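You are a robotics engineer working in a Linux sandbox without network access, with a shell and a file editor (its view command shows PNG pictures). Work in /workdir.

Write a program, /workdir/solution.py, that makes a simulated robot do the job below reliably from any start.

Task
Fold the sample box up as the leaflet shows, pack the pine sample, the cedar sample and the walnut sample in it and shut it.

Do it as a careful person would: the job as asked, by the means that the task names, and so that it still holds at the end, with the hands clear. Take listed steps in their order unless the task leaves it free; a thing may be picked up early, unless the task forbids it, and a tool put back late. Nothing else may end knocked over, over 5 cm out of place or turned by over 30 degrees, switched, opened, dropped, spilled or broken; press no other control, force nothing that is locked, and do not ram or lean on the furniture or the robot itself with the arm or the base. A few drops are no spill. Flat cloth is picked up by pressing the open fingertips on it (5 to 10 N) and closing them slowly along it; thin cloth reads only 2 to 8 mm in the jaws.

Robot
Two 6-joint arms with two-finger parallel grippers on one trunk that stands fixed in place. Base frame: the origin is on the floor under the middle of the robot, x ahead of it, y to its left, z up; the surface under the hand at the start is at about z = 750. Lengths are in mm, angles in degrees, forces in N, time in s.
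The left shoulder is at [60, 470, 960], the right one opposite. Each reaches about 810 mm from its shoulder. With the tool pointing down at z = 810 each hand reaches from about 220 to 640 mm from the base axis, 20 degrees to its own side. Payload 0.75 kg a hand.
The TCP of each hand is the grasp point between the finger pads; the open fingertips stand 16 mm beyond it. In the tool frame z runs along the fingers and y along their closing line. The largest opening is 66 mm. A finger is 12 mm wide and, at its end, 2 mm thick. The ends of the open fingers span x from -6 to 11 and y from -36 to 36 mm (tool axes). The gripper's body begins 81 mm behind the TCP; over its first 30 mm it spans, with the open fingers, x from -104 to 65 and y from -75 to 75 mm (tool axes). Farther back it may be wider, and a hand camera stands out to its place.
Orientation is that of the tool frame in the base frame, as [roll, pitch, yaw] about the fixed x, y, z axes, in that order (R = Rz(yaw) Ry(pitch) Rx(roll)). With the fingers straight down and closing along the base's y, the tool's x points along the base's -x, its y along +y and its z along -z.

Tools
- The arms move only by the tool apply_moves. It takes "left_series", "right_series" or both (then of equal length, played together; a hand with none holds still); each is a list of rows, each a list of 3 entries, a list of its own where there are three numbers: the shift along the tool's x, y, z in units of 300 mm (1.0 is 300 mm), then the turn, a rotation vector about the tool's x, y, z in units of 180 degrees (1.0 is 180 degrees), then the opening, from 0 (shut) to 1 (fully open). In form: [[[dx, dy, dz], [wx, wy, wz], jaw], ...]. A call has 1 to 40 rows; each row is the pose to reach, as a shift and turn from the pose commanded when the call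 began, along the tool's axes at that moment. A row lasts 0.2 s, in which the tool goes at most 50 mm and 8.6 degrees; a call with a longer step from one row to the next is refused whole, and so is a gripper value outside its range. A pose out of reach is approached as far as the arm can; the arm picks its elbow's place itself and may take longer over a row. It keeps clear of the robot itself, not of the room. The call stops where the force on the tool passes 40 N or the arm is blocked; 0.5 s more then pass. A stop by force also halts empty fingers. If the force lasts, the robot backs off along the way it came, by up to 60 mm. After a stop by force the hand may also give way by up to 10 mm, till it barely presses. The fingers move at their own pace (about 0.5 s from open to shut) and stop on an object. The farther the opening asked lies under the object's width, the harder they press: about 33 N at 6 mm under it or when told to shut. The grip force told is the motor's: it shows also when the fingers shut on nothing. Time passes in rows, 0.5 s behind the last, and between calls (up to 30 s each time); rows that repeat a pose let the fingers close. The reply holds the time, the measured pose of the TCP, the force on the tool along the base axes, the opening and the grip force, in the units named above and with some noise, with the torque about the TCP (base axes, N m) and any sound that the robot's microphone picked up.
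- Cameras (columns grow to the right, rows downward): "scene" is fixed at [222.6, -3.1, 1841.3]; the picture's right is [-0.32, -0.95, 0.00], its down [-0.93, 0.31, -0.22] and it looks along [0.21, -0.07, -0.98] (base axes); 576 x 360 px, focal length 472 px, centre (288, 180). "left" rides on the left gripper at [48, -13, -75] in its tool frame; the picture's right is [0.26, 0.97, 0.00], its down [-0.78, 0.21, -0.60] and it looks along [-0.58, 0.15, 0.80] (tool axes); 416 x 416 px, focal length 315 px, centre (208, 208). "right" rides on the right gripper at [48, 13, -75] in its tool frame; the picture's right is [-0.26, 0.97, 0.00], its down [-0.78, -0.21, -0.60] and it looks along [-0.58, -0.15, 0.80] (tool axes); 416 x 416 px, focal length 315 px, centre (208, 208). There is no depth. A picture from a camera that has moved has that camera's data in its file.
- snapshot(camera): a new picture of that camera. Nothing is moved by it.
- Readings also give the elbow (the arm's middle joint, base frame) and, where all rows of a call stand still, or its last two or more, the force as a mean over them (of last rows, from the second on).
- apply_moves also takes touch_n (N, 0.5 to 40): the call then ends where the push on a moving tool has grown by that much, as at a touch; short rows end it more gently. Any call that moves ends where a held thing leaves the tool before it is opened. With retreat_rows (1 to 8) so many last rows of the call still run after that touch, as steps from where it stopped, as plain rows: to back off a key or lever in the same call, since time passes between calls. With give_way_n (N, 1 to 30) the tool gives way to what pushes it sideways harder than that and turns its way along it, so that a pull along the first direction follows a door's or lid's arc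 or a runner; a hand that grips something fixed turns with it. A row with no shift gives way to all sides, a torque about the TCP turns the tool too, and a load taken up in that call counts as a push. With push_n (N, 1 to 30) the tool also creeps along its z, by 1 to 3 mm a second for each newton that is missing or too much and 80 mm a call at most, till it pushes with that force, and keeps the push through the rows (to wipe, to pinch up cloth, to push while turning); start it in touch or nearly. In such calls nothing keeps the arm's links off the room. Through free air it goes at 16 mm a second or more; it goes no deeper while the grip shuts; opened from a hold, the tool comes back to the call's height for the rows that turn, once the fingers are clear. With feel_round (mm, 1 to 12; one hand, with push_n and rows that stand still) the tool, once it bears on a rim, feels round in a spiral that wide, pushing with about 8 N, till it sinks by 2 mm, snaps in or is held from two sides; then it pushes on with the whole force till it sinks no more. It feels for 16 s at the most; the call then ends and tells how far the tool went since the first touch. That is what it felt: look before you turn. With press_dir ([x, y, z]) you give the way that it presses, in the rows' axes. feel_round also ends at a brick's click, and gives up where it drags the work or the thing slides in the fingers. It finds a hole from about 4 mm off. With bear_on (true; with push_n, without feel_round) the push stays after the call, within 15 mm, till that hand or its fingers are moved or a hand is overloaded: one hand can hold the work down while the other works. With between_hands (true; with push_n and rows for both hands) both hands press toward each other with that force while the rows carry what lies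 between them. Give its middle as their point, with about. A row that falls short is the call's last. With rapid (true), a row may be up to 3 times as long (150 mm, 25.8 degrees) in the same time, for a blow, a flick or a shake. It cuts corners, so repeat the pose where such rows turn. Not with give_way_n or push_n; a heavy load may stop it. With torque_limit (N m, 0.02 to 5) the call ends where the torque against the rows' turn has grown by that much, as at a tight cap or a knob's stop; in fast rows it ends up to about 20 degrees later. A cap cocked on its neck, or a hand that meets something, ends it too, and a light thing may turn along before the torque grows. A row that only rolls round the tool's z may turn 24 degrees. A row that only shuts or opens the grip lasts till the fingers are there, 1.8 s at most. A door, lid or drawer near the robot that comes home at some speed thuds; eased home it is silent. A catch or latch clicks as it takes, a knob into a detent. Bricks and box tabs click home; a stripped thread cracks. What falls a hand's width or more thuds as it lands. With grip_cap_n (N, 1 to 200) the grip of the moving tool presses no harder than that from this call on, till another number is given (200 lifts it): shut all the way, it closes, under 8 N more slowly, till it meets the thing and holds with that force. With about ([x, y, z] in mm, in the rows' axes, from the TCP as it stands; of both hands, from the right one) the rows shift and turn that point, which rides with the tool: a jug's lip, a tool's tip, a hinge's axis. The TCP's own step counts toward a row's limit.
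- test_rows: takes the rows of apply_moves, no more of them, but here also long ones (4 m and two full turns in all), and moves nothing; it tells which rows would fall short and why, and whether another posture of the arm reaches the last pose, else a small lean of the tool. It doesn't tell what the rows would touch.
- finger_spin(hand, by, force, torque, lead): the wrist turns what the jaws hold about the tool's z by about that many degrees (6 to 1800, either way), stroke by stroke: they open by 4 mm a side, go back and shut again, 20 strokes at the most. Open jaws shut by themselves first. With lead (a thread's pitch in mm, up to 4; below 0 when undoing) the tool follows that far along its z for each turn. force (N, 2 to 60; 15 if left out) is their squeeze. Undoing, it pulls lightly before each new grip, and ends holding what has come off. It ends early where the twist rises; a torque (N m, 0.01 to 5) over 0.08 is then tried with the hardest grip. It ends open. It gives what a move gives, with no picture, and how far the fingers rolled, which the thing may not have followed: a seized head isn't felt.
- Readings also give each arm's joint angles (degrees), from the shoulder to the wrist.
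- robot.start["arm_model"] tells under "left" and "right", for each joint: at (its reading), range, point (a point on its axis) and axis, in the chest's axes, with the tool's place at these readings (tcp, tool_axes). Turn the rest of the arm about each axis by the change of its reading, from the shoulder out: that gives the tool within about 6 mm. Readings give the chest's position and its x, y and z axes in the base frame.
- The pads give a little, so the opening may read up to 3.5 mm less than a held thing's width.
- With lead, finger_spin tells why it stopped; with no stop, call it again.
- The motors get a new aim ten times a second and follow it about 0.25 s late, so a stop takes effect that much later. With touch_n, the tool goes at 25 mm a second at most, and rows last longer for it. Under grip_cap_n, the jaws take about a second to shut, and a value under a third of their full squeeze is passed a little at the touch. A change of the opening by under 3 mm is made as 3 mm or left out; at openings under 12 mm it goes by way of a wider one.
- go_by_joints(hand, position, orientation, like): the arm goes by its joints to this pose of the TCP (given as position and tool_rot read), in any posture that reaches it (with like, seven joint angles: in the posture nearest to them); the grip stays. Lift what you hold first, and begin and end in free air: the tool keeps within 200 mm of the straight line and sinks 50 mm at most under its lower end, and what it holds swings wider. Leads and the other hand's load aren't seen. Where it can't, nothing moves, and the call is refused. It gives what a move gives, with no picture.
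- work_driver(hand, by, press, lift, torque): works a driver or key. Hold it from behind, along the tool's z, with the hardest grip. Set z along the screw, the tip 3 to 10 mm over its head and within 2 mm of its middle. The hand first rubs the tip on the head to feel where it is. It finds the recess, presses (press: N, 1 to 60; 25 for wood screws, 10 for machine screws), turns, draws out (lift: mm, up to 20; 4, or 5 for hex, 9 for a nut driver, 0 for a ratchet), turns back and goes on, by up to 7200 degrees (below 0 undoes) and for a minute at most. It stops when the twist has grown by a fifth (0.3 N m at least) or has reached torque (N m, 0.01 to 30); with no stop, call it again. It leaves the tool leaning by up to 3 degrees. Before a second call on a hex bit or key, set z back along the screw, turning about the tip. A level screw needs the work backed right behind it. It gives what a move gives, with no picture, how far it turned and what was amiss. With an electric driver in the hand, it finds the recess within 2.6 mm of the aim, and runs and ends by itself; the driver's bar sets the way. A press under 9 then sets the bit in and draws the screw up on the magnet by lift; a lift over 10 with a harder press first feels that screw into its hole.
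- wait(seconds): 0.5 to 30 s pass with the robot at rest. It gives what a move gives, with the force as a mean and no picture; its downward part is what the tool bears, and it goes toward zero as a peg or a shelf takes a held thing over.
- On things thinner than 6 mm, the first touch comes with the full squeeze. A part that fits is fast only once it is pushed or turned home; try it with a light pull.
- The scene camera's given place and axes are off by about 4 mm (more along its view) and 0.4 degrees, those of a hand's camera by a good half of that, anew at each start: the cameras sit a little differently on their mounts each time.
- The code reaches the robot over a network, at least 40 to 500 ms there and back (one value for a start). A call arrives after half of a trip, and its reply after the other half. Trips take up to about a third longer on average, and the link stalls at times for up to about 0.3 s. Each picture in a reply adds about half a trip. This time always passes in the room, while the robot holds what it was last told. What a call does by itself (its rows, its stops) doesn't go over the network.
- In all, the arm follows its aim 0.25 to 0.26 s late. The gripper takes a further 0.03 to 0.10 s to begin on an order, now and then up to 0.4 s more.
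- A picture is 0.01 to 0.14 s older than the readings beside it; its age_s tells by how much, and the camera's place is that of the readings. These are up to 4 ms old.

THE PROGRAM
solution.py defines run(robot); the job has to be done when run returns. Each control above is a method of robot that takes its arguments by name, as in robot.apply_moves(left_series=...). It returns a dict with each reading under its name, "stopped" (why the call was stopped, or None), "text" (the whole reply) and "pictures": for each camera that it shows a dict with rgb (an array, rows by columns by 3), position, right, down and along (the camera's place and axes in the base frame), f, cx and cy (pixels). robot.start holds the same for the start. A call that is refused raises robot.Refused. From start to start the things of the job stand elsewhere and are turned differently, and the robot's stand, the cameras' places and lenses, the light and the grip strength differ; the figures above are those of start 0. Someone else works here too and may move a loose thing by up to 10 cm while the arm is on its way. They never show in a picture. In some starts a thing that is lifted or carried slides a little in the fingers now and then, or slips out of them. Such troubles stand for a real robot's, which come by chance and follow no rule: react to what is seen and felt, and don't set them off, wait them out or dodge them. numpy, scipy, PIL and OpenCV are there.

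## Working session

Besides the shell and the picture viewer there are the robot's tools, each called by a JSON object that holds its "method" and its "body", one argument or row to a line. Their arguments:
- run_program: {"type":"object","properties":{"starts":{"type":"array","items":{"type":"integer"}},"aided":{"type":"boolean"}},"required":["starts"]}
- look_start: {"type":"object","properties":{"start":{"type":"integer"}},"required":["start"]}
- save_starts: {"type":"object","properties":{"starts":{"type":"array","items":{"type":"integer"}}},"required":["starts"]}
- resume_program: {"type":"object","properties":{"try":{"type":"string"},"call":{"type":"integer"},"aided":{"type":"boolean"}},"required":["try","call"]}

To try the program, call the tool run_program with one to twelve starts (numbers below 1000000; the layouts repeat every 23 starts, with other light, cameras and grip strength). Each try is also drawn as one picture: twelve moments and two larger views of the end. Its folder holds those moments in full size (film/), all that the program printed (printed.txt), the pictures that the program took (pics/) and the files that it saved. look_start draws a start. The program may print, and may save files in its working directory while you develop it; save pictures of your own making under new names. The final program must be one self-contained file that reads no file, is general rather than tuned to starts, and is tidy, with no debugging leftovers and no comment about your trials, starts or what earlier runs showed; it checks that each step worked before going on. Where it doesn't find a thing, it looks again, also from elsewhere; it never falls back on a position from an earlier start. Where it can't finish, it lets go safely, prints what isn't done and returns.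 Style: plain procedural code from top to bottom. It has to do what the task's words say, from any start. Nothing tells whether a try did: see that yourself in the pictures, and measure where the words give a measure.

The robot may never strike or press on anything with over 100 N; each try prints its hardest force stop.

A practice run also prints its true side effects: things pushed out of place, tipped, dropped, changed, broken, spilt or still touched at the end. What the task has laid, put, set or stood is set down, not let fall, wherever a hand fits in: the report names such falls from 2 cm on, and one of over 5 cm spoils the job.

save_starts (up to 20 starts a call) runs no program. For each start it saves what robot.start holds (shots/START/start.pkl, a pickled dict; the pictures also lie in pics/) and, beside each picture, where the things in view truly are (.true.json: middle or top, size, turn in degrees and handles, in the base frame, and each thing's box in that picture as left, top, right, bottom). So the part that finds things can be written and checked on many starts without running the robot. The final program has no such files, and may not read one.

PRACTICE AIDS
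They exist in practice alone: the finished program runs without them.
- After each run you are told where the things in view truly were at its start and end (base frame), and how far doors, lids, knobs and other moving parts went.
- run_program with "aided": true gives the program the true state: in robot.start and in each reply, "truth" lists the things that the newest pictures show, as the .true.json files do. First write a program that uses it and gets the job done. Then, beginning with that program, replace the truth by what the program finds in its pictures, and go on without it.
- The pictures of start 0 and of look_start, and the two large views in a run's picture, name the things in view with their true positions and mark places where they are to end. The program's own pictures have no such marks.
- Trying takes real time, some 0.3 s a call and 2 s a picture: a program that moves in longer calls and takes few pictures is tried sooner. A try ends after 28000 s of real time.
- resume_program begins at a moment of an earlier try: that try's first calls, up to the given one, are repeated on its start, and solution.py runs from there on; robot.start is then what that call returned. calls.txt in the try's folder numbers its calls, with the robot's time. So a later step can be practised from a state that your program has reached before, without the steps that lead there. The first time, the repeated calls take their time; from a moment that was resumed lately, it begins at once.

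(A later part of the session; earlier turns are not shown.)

```bash
cd /workdir && ls && wc -l src/*
```

```text
bak
bench.py
body.py
ed.py
fin.py
kin.py
lib0.py
mk.py
mont.py
off.py
ov.py
p.sh
pics
rect.py
replay.py
runs
shots
showlog.py
showrec.py
sim.py
solution.py
src
start0
tmp
trk.py
vis.py
  316 src/10_arm.py
   46 src/15_box.py
  185 src/20_see.py
  306 src/25_track.py
  100 src/30_cal.py
  236 src/40_fold.py
  108 src/50_lid.py
   91 src/55_find.py
  171 src/60_pack.py
  146 src/70_run.py
  128 src/dev.py
 1833 total
```

```bash
cd /workdir && cat src/60_pack.py src/70_run.py
```

```text
def inside(x, y, z, jaw=None, push=0):
    """The right hand's aim over the box's floor; without a jaw it holds a sample."""
    return aim((x, y, z), lean(90, 20, 90), jaw or 0.56, push=(0, 0, -push), shut=not jaw)


def sample_grip(piece, z, jaw=None, back=0):
    """The right hand's aim for taking a sample across its width."""
    heading = (piece.yaw + 40) % 180 - 40
    tip = [*piece.place - ray(heading)[0] * back, TABLE + z]
    return room_aim(tip, lean(heading, 20, heading), jaw or 0.56, shut=not jaw)


def take_sample(piece, floor):
    """Looks at a sample again from close above it, and grips it. floor is the height on which it lies."""
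    move(right=[sample_grip(piece, 130, 0.9, 50), sample_grip(piece, 46 + 6 * floor, 0.9, 25 + 5 * floor)], step=25)
    settle('right')
    seen = see_close(piece, 26 + floor)
    record('close')
    log('close', seen.place - piece.place, seen.yaw - piece.yaw, seen.scale)
    if seen.labelled and seen.wood != piece.wood:
        raise Trouble('the %s sample lies where the %s sample was thought to be' % (seen.wood, piece.wood))
    piece.place, piece.yaw = seen.place, seen.yaw
    jaw = 0.72 if floor else 0.85
    move(right=sample_grip(piece, 36 + floor, jaw), step=15)
    settle('right')
    move(right=sample_grip(piece, 15 + floor, jaw), step=10)
    move(right=sample_grip(piece, 15 + floor), rest=2)
    if not 33 < state.reply['right_width'] < 40:
        raise Trouble('the %s sample was missed' % piece.wood)


def held_offset(piece):
    """How far the held sample's middle is from the fingertips, in the box's frame."""
    origin, axes = box_frame()
    tip = tip_now(hands['right'])
    heading = np.degrees(np.arctan2(-hands['right'].aim.rot[1, 0], -hands['right'].aim.rot[0, 0]))
    flipped = (piece.yaw + 40) % 360 > 180
    expected = SimpleNamespace(place=(origin + axes @ tip)[:2], yaw=heading + 180 * flipped, wood=piece.wood)
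    seen = see_close(expected, tip[2] + 11)
    record('held')
    log('held', seen.place - expected.place, seen.scale, seen.yaw - expected.yaw)
    return (seen.place - expected.place) @ axes[:2, :2]


def lay_flat(x, y, z):
    """Takes a sample off the front wall and presses it down flat, on the side to which it leans."""
    spot = 4 if y > -95 else -175
    move(right=[inside(x, y - 20, z + 70, 0.85), inside(x, y - 8, z + 25, 0.85)], step=20)
    settle('right')
    move(right=inside(x, y, z, 0.85), step=10)
    move(right=inside(x, y, z), rest=2)
    if state.reply['right_width'] < 20:
        state.wall_clear = True
        raise Trouble('nothing lies on the front wall')
    move(right=[inside(x, y, z + 12), inside(x, spot, z + 12)], step=12)
    move(right=[inside(x, spot, 45), inside(x, spot, 16, push=8)], step=5, rest=2)
    move(right=inside(x, spot, 18))
    move(right=inside(x, spot, 18, 0.7), rest=2)
    move(right=[inside(x, spot, 38, 0.7), inside(x, spot - 10, 100, 0.8)], step=15)


def draw_in(x, y):
    """Draws a sample away from a side wall, with the fingertips pressed on its top."""
    inward = x - np.sign(x) * 24
    move(right=[inside(inward, y, 90, 0.1), inside(x, y, 38, 0.1)], step=20)
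    settle('right')
    move(right=[inside(x, y, 29, 0.1, push=8), inside(inward, y, 29, 0.1, push=8)], step=3, rest=1)
    move(right=[inside(inward, y, 38, 0.1), inside(inward, -10, 100, 0.6)], step=15)


def pack(piece, slot):
    """Takes a sample and sets it down lengthwise in the box, slot mm beyond the middle."""
    if piece.perch is not None:
        lay_flat(*piece.perch)
        return
    middle, reach = in_box_frame(piece)
    in_box = np.abs(middle).max() < 80
    if in_box and abs(middle[0]) + reach[0] > 75 and reach[0] < 30:
        draw_in(*middle)
        return
    if in_box:
        slot *= 1.25
    elif slot == 0:
        make_room()
    take_sample(piece, 3 if in_box else 0)
    state.carrying, state.wall_clear = True, False
    move(right=[sample_grip(piece, 21), sample_grip(piece, 52)], step=12)
    held_offset(piece)
    clear = in_box_frame(piece)[0][1] < -190
    move(right=[inside(slot, -170, 84) if clear else sample_grip(piece, 84), inside(slot, 4, 84)], step=20)
    y = 4 - held_offset(piece)[1]
    move(right=inside(slot, y, 50), step=20)
    settle('right')
    move(right=[inside(slot, y, 25), inside(slot, y, 18, push=3)], step=8, rest=1)
    state.carrying = False
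    move(right=inside(slot, y, 18))
    move(right=inside(slot, y, 18, 0.7), rest=2)
    move(right=[inside(slot, y, 38, 0.7), inside(slot * 0.9, y - 4, 48, 0.85), inside(slot * 0.9, -10, 100, 0.85)],
         step=15)


def make_room():
    """Spreads the two outer samples with the backs of the fingers."""
    move(right=[inside(0, 4, 70, 0.1), inside(0, 4, 19, 0.1)], step=20)
    move(right=[inside(0, 4, 19, jaw) for jaw in np.linspace(0.2, 0.66, 5)], rest=1)
    move(right=[inside(0, 4, 36, 0.55), inside(0, -10, 100, 0.6)], step=20)


def corner(lid, gap=0):
    """The left hand's aim with one fingertip on the lid and the other behind the back wall."""
    rear = np.array([0, 94 + gap, 41])
    line = on_panel('lid', [(0, 142.6 + out, -1) for out in np.arange(20, 80, 0.25)], {'back wall': 90, 'lid': lid})
    upper = line[np.abs(np.linalg.norm(line - rear, axis=1) - OPENING).argmin()]
    return aim(upper, lean(-90, np.degrees(np.arctan2(upper[2] - rear[2], rear[1] - upper[1])), 0), 1.0, -1)


def lid_angle():
    """How far the lid is folded, told by the left fingertip that bears on it."""
    y, z = tip_now(hands['left'], -1)[1:] - [91.5, 52.6]
    return np.degrees(np.arctan2(-y, z))


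def before_box(y, z, push=(0, 0)):
    """The right hand's aim with its fingers pointing at the box's front."""
    return aim((0, y, z), lean(90, 50, 90), 0.8, push=(0, *push))


def tuck_flap():
    """Holds the flap in while the lid is lowered step by step, until the flap is well down behind the front wall."""
    def on_flap(lid, flap=112, gap=0):
        out = np.interp(lid, [75, 81], [25, 15])
        _, y, z = on_panel('flap', (0, 316 + out, -gap), {'back wall': 90, 'lid': lid, 'flap': flap})
        return before_box(y, z, (np.interp(flap, [60, 100], [0, 3]), 0))

    order, lid = 70, lid_angle()
    move(right=[before_box(-125, 26), before_box(-130, 105), on_flap(lid, 60, 13)], step=20)
    move(right=[on_flap(lid, flap) for flap in (60, 78, 96, 112)], step=6)
    settle('right', within=2, tries=2)
    while lid_angle() < 79:
        lid = lid_angle()
        if order > lid + 13:
            raise Trouble('the flap did not go in')
        more = min(6, 81.5 - lid)
        order += more
        move(right=on_flap(lid + more), left=corner(order), step=3)
    move(right=[before_box(-110, 65), before_box(-110, 90)], step=10)


def shut_lid():
    """Brings the lid over with one hand, while the other first backs the box and then tucks the flap in."""
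    def behind(wall, lid, out, tilt, jaw=0.0):
        place = on_panel('lid', (0, 142.6 + out, -1), {'back wall': wall, 'lid': lid})
        return aim(place, lean(-90, tilt, 0), jaw, -1)

    wall, lid = folds['back wall'], folds['lid']
    move(right=[before_box(-125, 90), before_box(-110, 26), before_box(-94, 26)], step=20)
    start = on_panel('lid', (0, 300, -22))
    move(left=[aim(start + [0, 90, 230], lean(-90, 25, -30)), aim(start + [0, 70, 110], lean(-90, 45, 0)),
               aim(start + [0, 60, 0], lean(-90, 55, 0))])
    move(left=[behind(a, lid, 157, 55) for a in np.linspace(wall, 90, 9)])
    move(left=[behind(90, 25, 125, 55), behind(90, 32, 90, 52, 0.5), corner(38, 8)], step=15)
    move(left=[corner(44, 6), corner(50, 3), corner(56), corner(63), corner(70)], step=6)
    tuck_flap()
    move(right=[before_box(-73, 95), before_box(-73, 58, (0, -10))], left=[hands['left'].aim, corner(88)], step=8)
    pause(8)
    move(left=corner(85, 6))
    let_off('left')
    let_off('right')
    folds.update({'back wall': 88.0, 'lid': 92.0, 'flap': 86.0})


# ---------------------------------------------------------------- the job

def back_off():
    """Lets go, draws the fingers back along their length and lifts them."""
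    state.carrying = False
    low = [name for name, hand in hands.items() if tip_now(hand)[2] < 200]
    for name in low * 3:
        if name in low:
            hand = hands[name]
            adopt_aim(hand)
            tip, rot, jaw = hand.aim.tip, hand.aim.rot, state.reply[name + '_width'] / OPENING
            jaw = min(1, jaw + 0.2) if hand.aim.shut else jaw
            back = [room_aim(tip - rot[:, 2] * 45 + [0, 0, up], rot, jaw) for up in (0, 70)]
            try:
                move(**{name: room_aim(tip, rot, jaw)}, rest=2, grip_cap_n=200)
                move(**{name: back}, step=12)
                low.remove(name)
            except Trouble as trouble:
                print('backing off: %s' % trouble)


def work(what, done, step, place, *guesses, tries=5):
    """Does a step, and looks at what came of it, until it is done."""
    for _ in range(tries):
        if done():
            return
        state.step = what  # dev
        try:
            if place is not None:
                place_box(place)
            step()
        except Trouble as trouble:
            print('%s: %s' % (what, trouble))
            back_off()
        look(*guesses)
    if not done():
        raise Trouble('%s did not work' % what)


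def set_up():
    for name in hands:
        travel(name, aside(name))
    for _ in range(3):
        find_blank()
        if calibrate():
            look()
            return
        for hand in hands.values():
            hand.offset, hand.mount = np.zeros(6), np.zeros(6)
            adopt_aim(hand)
    raise Trouble('the pictures of the flat box did not agree')


def fold_tray():
    for side, name in SIDES.items():
        wall, ears = name + ' side', ['%s %s ear' % (name, end) for end in ENDS.values()]
        work('raising the ' + wall, lambda: folds[wall] > 79, lambda: fold_side(side), TRAY_PLACE,
             spread({wall: range(0, 131, 3)}), *[spread({ear: range(-60, 16, 3)}) for ear in ears])
    for end in ENDS:
        for side in (-1, 1):
            wall, ear = SIDES[side] + ' side', '%s %s ear' % (SIDES[side], ENDS[end])
            work('folding the ' + ear, lambda: folds[ear] > 76, lambda: fold_ear(side, end), TRAY_PLACE,
                 spread({wall: range(45, 111, 3)}), spread({ear: range(-60, 161, 3)}))
    work('raising the front wall', lambda: folds['front wall'] > 33, raise_front, TRAY_PLACE,
         spread({'front wall': range(0, 91, 5), 'inner wall': range(0, 46, 5)}))
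    state.clicks = 0
    work('locking the front wall', is_locked, lock_front, TRAY_PLACE,
         spread({'front wall': range(30, 96, 5), 'inner wall': range(15, 91, 5)}))
    state.fixed = ['far side', 'near side', 'far front ear', 'near front ear', 'front wall', 'inner wall']
    folds.update(dict.fromkeys(state.fixed, 90.0))


def is_locked():
    """The front wall is locked when both tabs have clicked, or when it stays rolled in without a hand."""
    return state.clicks > 1 or min(folds['front wall'], folds['inner wall']) > 85


def fold_lid():
    wall = {'back wall': range(0, 65, 3)}
    work('raising the lid', lambda: folds['back wall'] > 25, raise_lid, TRAY_PLACE,
         spread({**wall, 'lid': range(0, 37, 4)}))
    state.fixed.append('lid')
    for side, name in SIDES.items():
        wing = name + ' wing'
        work('folding the ' + wing, lambda: folds[wing] > 82, lambda: fold_wing(side), WING_PLACES[side],
             spread({**wall, wing: (0, 88), 'flap': (-20, 0)}), spread({wing: range(-8, 121, 4)}),
             spread({'flap': range(-32, 33, 4)}))
    work('folding the flap', lambda: folds['flap'] > 42, fold_flap, PACK_PLACE,
         spread({**wall, 'flap': (-20, 0, 30, 58)}), spread({'flap': range(-32, 101, 4)}))


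def is_packed(wood):
    """Whether a sample lies in its part of the box, clear of where the wings and the flap come down."""
    piece = find_sample(wood)
    if piece.perch is not None:
        return False
    middle, reach = in_box_frame(piece)
    log('packed', wood, middle, reach, piece.scale)
    return abs(middle[0] - 1.2 * SLOTS[wood]) < 16 and np.all(np.abs(middle - [0, 6]) + reach < [79, 80])


def pack_samples():
    """Packs one sample after another, and then makes sure that all three still lie in their places."""
    for wood, slot in [*SLOTS.items()] * 2:
        work('packing the %s sample' % wood, lambda: is_packed(wood), lambda: pack(find_sample(wood), slot), PACK_PLACE,
             tries=9)


def is_level():
    """Whether the lid lies level, judged by the slope at which its print looks the same to both hands' cameras."""
    face = np.stack([*np.meshgrid(np.arange(-76.0, 77), np.arange(150.0, 310)), np.zeros((160, 153))], -1)
    slopes, matches = np.arange(-10, 30, 0.5), []
    for slope in slopes:
        points, prints = on_panel('lid', face, {'back wall': 88, 'lid': 92 - slope}), []
        for view in state.views:
            light = np.float32(sample(view.light, project(view, camera_of(view), points)))
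            prints.append(cv2.GaussianBlur(light, (0, 0), 1) - cv2.GaussianBlur(light, (0, 0), 5))
        matches.append(cv2.matchTemplate(prints[0], prints[1][:, 5:-5], cv2.TM_CCORR_NORMED).max())
    log('level', max(matches), slopes[np.argmax(matches)])
    return max(matches) > 0.6 and slopes[np.argmax(matches)] < 3


def shut_box():
    state.fixed = [panel for panel in folds if panel not in ('back wall', 'lid')]
    lid = spread({'back wall': range(4, 96, 6), 'lid': range(8, 96, 6), 'flap': (60, 86)})
    work('shutting the lid', lambda: folds['back wall'] + folds['lid'] > 162, shut_lid, PACK_PLACE, lid)
    work('pressing the lid home', is_level, lambda: press_home(-72, 12), None, lid)


def run(robot):
    state.robot, state.reply = robot, robot.start
    for name in ('left', 'right'):
        hands[name] = make_hand(name, robot.start)
        adopt_pose(hands[name])
    stages = [('finding the blank', set_up), ('folding the tray', fold_tray), ('folding the lid', fold_lid),
              ('packing the samples', pack_samples), ('shutting the box', shut_box)]
    for index, (_, stage) in enumerate(stages):
        try:
            stage()
        except Trouble as trouble:
            back_off()
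            print('Stopped, as %s. Not done: %s.' % (trouble, ', '.join(what for what, _ in stages[index:])))
            return
    print('The box is folded, packed and shut.')
```

```bash
cd /workdir && cat src/10_arm.py src/15_box.py
```

```text
"""Folds the sample box, packs the three wood samples in it and shuts it."""
import itertools
import re
from types import SimpleNamespace

import cv2
import numpy as np
from scipy import ndimage
from scipy.optimize import least_squares
from scipy.spatial import cKDTree
from scipy.spatial.transform import Rotation

TABLE = 750.0
JOINTS = [0, 1, 3, 4, 5, 6]                              # the readings that belong to real joints
SPRING = np.array([82.0, 250, 220, 30, 70, 21])          # N m / rad
LAG = np.radians([0.24, 0.72, 0.52, 0.2, 0.17, 0.35])      # by which friction keeps each joint behind
SAG = np.radians([0.0, 0.16, 0.13, 0.0, 0.0, 0.0])       # per N m of the arm's own weight
OPENING = 66.0

state = SimpleNamespace(robot=None, reply=None, box=np.array([430.0, 20.0, 0.0]), carrying=False, clicks=0,
                        fixed=[], views=[], wall_clear=False)
hands = {}


class Trouble(Exception):
    """A step did not work."""


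# ---------------------------------------------------------------- geometry

def turn(axis, degrees):
    """Rotation matrix about 'x', 'y' or 'z'."""
    return Rotation.from_euler(axis, degrees, degrees=True).as_matrix()


def spin(vector):
    """Rotation matrix of a rotation vector."""
    return cv2.Rodrigues(np.asarray(vector, float))[0]


def rotvec(matrix):
    return Rotation.from_matrix(matrix).as_rotvec()


def lean(toward, tilt, heading):
    """Tool axes: fingers down, tipped toward an azimuth, with the hand camera looking along the heading."""
    return turn('z', toward) @ turn('y', -tilt) @ turn('z', heading - toward) @ np.diag([-1.0, 1, -1])


def box_frame(box=None):
    x, y, yaw = state.box if box is None else box
    return np.array([x, y, TABLE]), turn('z', yaw)


# ---------------------------------------------------------------- arm model

def forward(hand, q):
    """TCP, tool axes, Jacobian and joint points for the joint angles q."""
    rot, shift, axes, points = np.eye(3), np.zeros(3), [], []
    for axis, point, angle in zip(hand.axes, hand.points, q - hand.zero):
        axes.append(rot @ axis)
        points.append(rot @ point + shift)
        joint = spin(axis * angle)
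        shift = shift + rot @ (point - joint @ point)
        rot = rot @ joint
    axes, points, tcp = np.array(axes), np.array(points), rot @ hand.tcp + shift
    return tcp, rot @ hand.tool, np.vstack([np.cross(axes, tcp - points).T, axes.T]), points


def inverse(hand, tcp, rot, q):
    """Joint angles for a tool pose, found from q on, and what is left of the distance."""
    weight = np.array([1, 1, 1, 200, 200, 200.0])
    for _ in range(60):
        p, r, jacobian, _ = forward(hand, q)
        miss = np.r_[tcp - p, rotvec(rot @ r.T)] * weight
        if np.linalg.norm(miss) < 0.02:
            break
        jacobian = jacobian * weight[:, None]
        step = np.linalg.solve(jacobian.T @ jacobian + 4 * np.eye(6), jacobian.T @ miss)
        q = q + step * min(1, 0.3 / np.abs(step).max())
    return q, np.linalg.norm(miss)


def own_weight(hand, q):
    """Torque of the arm's weight at each joint, in N m."""
    tcp, rot, jacobian, p = forward(hand, q)
    torque = np.zeros(6)
    for centre, mass, last in ((0.4 * p[1] + 0.6 * p[2], 0.8, 1), (0.6 * p[2] + 0.4 * p[4], 0.35, 2),
                               (0.15 * p[2] + 0.85 * p[4], 0.4, 3), (tcp - 125 * rot[:, 2], 0.8, 5)):
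        moments = np.cross(centre - p[:last + 1], [0, 0, -9.81e-3 * mass])
        torque[:last + 1] += (moments * jacobian[3:, :last + 1].T).sum(1)
    return torque


def make_hand(name, start):
    model, chest = start['arm_model'][name], np.array([0, 0, 960.0])
    axes = np.array(model['axis'])[JOINTS]
    u, _, v = np.linalg.svd(np.array(model['tool_axes']).T)
    return SimpleNamespace(
        name=name, sign=1 if name == 'left' else -1, zero=np.radians(model['at'])[JOINTS],
        axes=axes / np.linalg.norm(axes, axis=1)[:, None], points=np.array(model['point'])[JOINTS] + chest,
        tcp=np.array(model['tcp']) + chest, tool=u @ v, limits=np.radians(model['range'])[JOINTS],
        offset=np.zeros(6), mount=np.zeros(6), bias=np.zeros(6), drag=np.zeros(6), order=None, aim=None,
        in_step=False)


def read_pose(hand):
    rot = Rotation.from_euler('xyz', state.reply[hand.name + '_tool_rot'], degrees=True).as_matrix()
    return np.array(state.reply[hand.name + '_position'], float), rot


def read_joints(hand):
    return inverse(hand, *read_pose(hand), np.radians(state.reply[hand.name + '_joint angles'])[JOINTS])[0]


def fingertip(jaw, finger):
    """The end of a finger in tool axes; finger is -1 or 1, or 0 for the point between the two."""
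    return np.array([2.8, finger * jaw * OPENING / 2, 16.0])


def tip_now(hand, finger=0):
    """Where a fingertip truly is, in the box's frame."""
    tcp, rot, _, _ = forward(hand, read_joints(hand) + hand.offset)
    origin, axes = box_frame()
    return (tcp + rot @ fingertip(state.reply[hand.name + '_width'] / OPENING, finger) - origin) @ axes


# ---------------------------------------------------------------- motion

def call(control, **arguments):
    """Calls one of the robot's controls, keeps its readings and counts the clicks that were heard."""
    try:
        reply = getattr(state.robot, control)(**arguments)
    except state.robot.Refused as refusal:
        raise Trouble('%s was refused: %s' % (control, refusal))
    state.clicks += reply['text'].count('click')
    if control != 'snapshot':
        state.reply = reply
    return reply


def room_aim(tip, rot, jaw=0.0, finger=0, push=(0, 0, 0), shut=False):
    """A place for a fingertip, with the force that it is to exert there, in the robot's base frame.

    With shut, the jaws are told to close fully, and jaw is the opening at which the work will stop them.
    """
    return SimpleNamespace(tip=np.array(tip, float), rot=rot, jaw=jaw, finger=finger, push=np.array(push, float),
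                           shut=shut)


def aim(tip, rot, jaw=0.0, finger=0, push=(0, 0, 0), shut=False, box=None):
    """The same, given in the box's frame."""
    origin, axes = box_frame(box)
    return room_aim(origin + axes @ tip, axes @ rot, jaw, finger, axes @ push, shut)


def in_reach(hand, goal):
    """The same aim, with the hand leant toward its shoulder as far as the arm's length asks for."""
    rot = goal.rot
    for _ in range(60):
        wrist = goal.tip - rot @ (fingertip(goal.jaw, goal.finger) + [0, 0, 200]) - hand.points[1]
        if np.linalg.norm(wrist) < min(596, 591 + wrist[2] / 4):
            break
        rot = spin(np.cross(rot[:, 2], wrist) / 60000) @ rot
    return room_aim(goal.tip, rot, goal.jaw, goal.finger, goal.push, goal.shut)


def tip_of(goal, finger):
    return goal.tip + goal.rot @ (fingertip(goal.jaw, finger) - fingertip(goal.jaw, goal.finger))


def between(a, b, share):
    start = tip_of(a, b.finger)
    return room_aim(start + (b.tip - start) * share, a.rot @ spin(rotvec(a.rot.T @ b.rot) * share),
                    a.jaw + (b.jaw - a.jaw) * share, b.finger, a.push + (b.push - a.push) * share, b.shut)


def joints_for(hand, goal, q):
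    """The joint readings at which the hand truly is at the goal."""
    q, miss = inverse(hand, goal.tip - goal.rot @ fingertip(goal.jaw, goal.finger), goal.rot, q + hand.offset)
    if miss > 1:
        raise Trouble('a pose is out of the %s arm\'s reach' % hand.name)
    return q - hand.offset


def order_for(hand, goal, q):
    """The pose to command so that the soft arm, against its weight and friction, rests at q and pushes as asked."""
    jacobian = forward(hand, q)[2]
    lever = goal.rot @ fingertip(goal.jaw, goal.finger)
    torque = (jacobian[:3].T @ goal.push + jacobian[3:].T @ np.cross(lever, goal.push)) / 1000
    return forward(hand, q + torque / SPRING - SAG * own_weight(hand, q) + LAG * hand.drag + hand.bias)[:2]


def adopt_aim(hand):
    """Takes the measured pose as the aim from which the next move begins."""
    tcp, rot, _, _ = forward(hand, read_joints(hand) + hand.offset)
    old = hand.aim or room_aim(tcp, rot, 1.0)
    hand.aim = room_aim(tcp + rot @ fingertip(old.jaw, 0), rot, old.jaw, 0, old.push, old.shut)


def holding_order(hand):
    """The commanded pose after a stop: the one that just bears the arm's weight where it is."""
    q = read_joints(hand)
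    return forward(hand, q - SAG * own_weight(hand, q))[:2]


def adopt_pose(hand):
    adopt_aim(hand)
    hand.order, hand.aim.push, hand.in_step = holding_order(hand), np.zeros(3), False


def move(step=30.0, swing=6.5, rest=0, left=None, right=None, **options):
    """Takes one or both hands through their aims, by at most step mm and swing degrees a row."""
    paths = {name: [in_reach(hands[name], goal) for goal in (path if isinstance(path, list) else [path])]
             for name, path in (('left', left), ('right', right)) if path is not None}
    goals = {name: [hands[name].aim] for name in paths}
    for i in range(max(len(path) for path in paths.values())):
        legs = {name: (goals[name][-1], path[min(i, len(path) - 1)]) for name, path in paths.items()}
        count = max(max(np.linalg.norm(b.tip - tip_of(a, b.finger)) / step, np.linalg.norm(b.push - a.push) / 6,
                        np.degrees(np.linalg.norm(rotvec(a.rot.T @ b.rot))) / swing, 1) for a, b in legs.values())
        count = int(np.ceil(count - 1e-6))
        for name, (a, b) in legs.items():
            goals[name] += [between(a, b, k / count) for k in range(1, count + 1)]
    rows = {}
    for name in paths:
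        hand, q = hands[name], read_joints(hands[name])
        rows[name] = []
        for goal in goals[name][1:] + goals[name][-1:] * rest:
            q, before = joints_for(hand, goal, q), q
            hand.drag = np.clip(hand.drag + (q - before) / np.radians(0.15), -1, 1)
            hand.bias *= np.exp(-np.abs(q - before) / np.radians(12))
            rows[name].append((order_for(hand, goal, q), goal))
    send(rows, **options)


def send(rows, **options):
    """Plays rows of (commanded pose, aim), 40 to a call. Card that slides out between the fingers doesn't end them."""
    while any(rows.values()):
        series = {}
        for name, part in rows.items():
            p0, r0 = hands[name].order
            series[name + '_series'] = [[list((p - p0) @ r0 / 300), list(rotvec(r0.T @ r) / np.pi),
                                         0.0 if goal.shut else float(goal.jaw)] for (p, r), goal in part[:40]]
        call('apply_moves', **series, **options, **({'rapid': True} if too_long(series) else {}))
        for name, part in rows.items():
            hands[name].order, hands[name].aim = part[:40][-1]
        trace(rows)
        stop, played = state.reply['stopped'], 40
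        if stop and 'left the tool' in stop and not state.carrying:
            count = max(len(part) for part in rows.values())
            played = min(int(re.search(r'row (\d+)', state.reply['text']).group(1)), count - 1)
            for name, hand in hands.items():
                rows.setdefault(name, [(hand.order, hand.aim)] * count)
                hand.order, hand.in_step = holding_order(hand), False
        elif stop:
            for hand in hands.values():
                adopt_pose(hand)
            raise Trouble('a move was stopped: %s' % stop)
        for name in rows:
            if name + ' hand out of reach' in state.reply['text']:
                adopt_pose(hands[name])
                raise Trouble('the %s hand fell short of a pose' % name)
        rows = {name: part[played:] for name, part in rows.items()}


def too_long(series):
    for rows in series.values():
        shifts = np.diff([[0, 0, 0]] + [row[0] for row in rows], axis=0) * 300
        turns = Rotation.from_rotvec(np.array([[0, 0, 0]] + [row[1] for row in rows]) * np.pi)
        swings = np.degrees((turns[:-1].inv() * turns[1:]).magnitude())
        if np.linalg.norm(shifts, axis=1).max() > 49 or swings.max() > 8.5:
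            return True
    return False


def settle(*names, within=1.5, tries=4):
    """In free air, corrects the hands until their fingertips are where they were aimed."""
    for _ in range(tries):
        todo = {}
        for name in names:
            hand, q = hands[name], read_joints(hands[name])
            miss = joints_for(hand, hand.aim, q) - q
            if np.linalg.norm(forward(hand, q)[2][:3] @ miss) > within:
                hand.bias += miss * np.where(miss * hand.drag > 0, 0.9, 0.3)
                todo[name] = hand.aim
        if not todo:
            break
        move(**todo)


def posture(hand, goal):
    """The joint readings for a goal with the elbow up and the wrist unwound."""
    facing = np.arctan2(hand.sign * 470 - goal.tip[1], goal.tip[0] - 60) * hand.sign
    heading = np.arctan2(-goal.rot[1, 0], -goal.rot[0, 0])
    roll = (heading * hand.sign + facing + np.pi) % (2 * np.pi) - np.pi
    return joints_for(hand, goal, np.array([facing, 0.4, 1.5, 0, 1.2, roll]))


def travel(name, goal):
    """Goes by the joints, through free air; this also tells the program which pose is commanded."""
    hand = hands[name]
    q = posture(hand, goal)
    hand.drag, hand.bias = np.sign(q - read_joints(hand)), np.zeros(6)
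    tcp, rot = order_for(hand, goal, q)
    call('go_by_joints', hand=name, position=list(tcp), like=list(np.degrees(np.insert(q, 2, 0))),
         orientation=list(Rotation.from_matrix(rot).as_euler('xyz', degrees=True)))
    hand.order, hand.aim, hand.in_step = (tcp, rot), goal, True
    trace({name: 0})


def unwind(name):
    """In free air, rolls a hand back by a quarter turn if its wrist is wound far."""
    hand, q = hands[name], read_joints(hands[name])
    if abs(q[5]) > np.radians(100):
        q[5] -= np.sign(q[5]) * np.pi / 2
        move(**{name: room_aim(hand.aim.tip + [0, 0, 50], forward(hand, q + hand.offset)[1], hand.aim.jaw)}, swing=8)


# ---------------------------------------------------------------- the box

# panel: (the panel that it hangs on, the direction in which it lies when flat, how far out its crease runs)
PANELS = {
    'far side': ('floor', 0, 86.5), 'near side': ('floor', 180, 86.5),
    'far front ear': ('far side', -90, 88), 'near front ear': ('near side', -90, 88),
    'far back ear': ('far side', 90, 88), 'near back ear': ('near side', 90, 88),
    'front wall': ('floor', -90, 91.5), 'wall top': ('front wall', -90, 142.6), 'inner wall': ('wall top', -90, 149.5),
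    'back wall': ('floor', 90, 91.5), 'lid': ('back wall', 90, 142.6), 'flap': ('lid', 90, 316),
    'far wing': ('lid', 0, 81.6), 'near wing': ('lid', 180, 81.6)}
SIDES = {1: 'far', -1: 'near'}
ENDS = {1: 'back', -1: 'front'}

# how far each panel is folded, in degrees; the narrow wall top is taken to be folded as far as the inner wall
folds = {panel: 0.0 for panel in PANELS if panel != 'wall top'}


def ray(angle):
    """Unit vectors along and across a direction in a plane."""
    along = np.array([np.cos(np.radians(angle)), np.sin(np.radians(angle))])
    return along, np.array([-along[1], along[0]])


def all_frames(angles):
    """For each panel, the shift and turn that take its points from the flat blank to their place in the box's frame."""
    frames = {'floor': (np.zeros(3), np.eye(3))}
    for panel, (parent, outward, distance) in PANELS.items():
        out, axis = ray(outward)
        angle = np.radians(angles.get(panel, angles['inner wall']))
        hinge, fold = np.array([*out * distance, 1.5]), spin(np.array([*-axis, 0]) * angle)
        origin, axes = frames[parent]
        frames[panel] = origin + axes @ (hinge - fold @ hinge), axes @ fold
    return frames


def panel_frame(panel, angles):
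    return all_frames(angles)[panel]


def on_panel(panel, point, angle=None):
    """Where a point of the flat blank is; angle, a number for this panel or a dict for several, overrides the folds."""
    changes = angle if isinstance(angle, dict) else {} if angle is None else {panel: angle}
    origin, axes = panel_frame(panel, {**folds, **changes})
    return origin + np.asarray(point, float) @ axes.T
```

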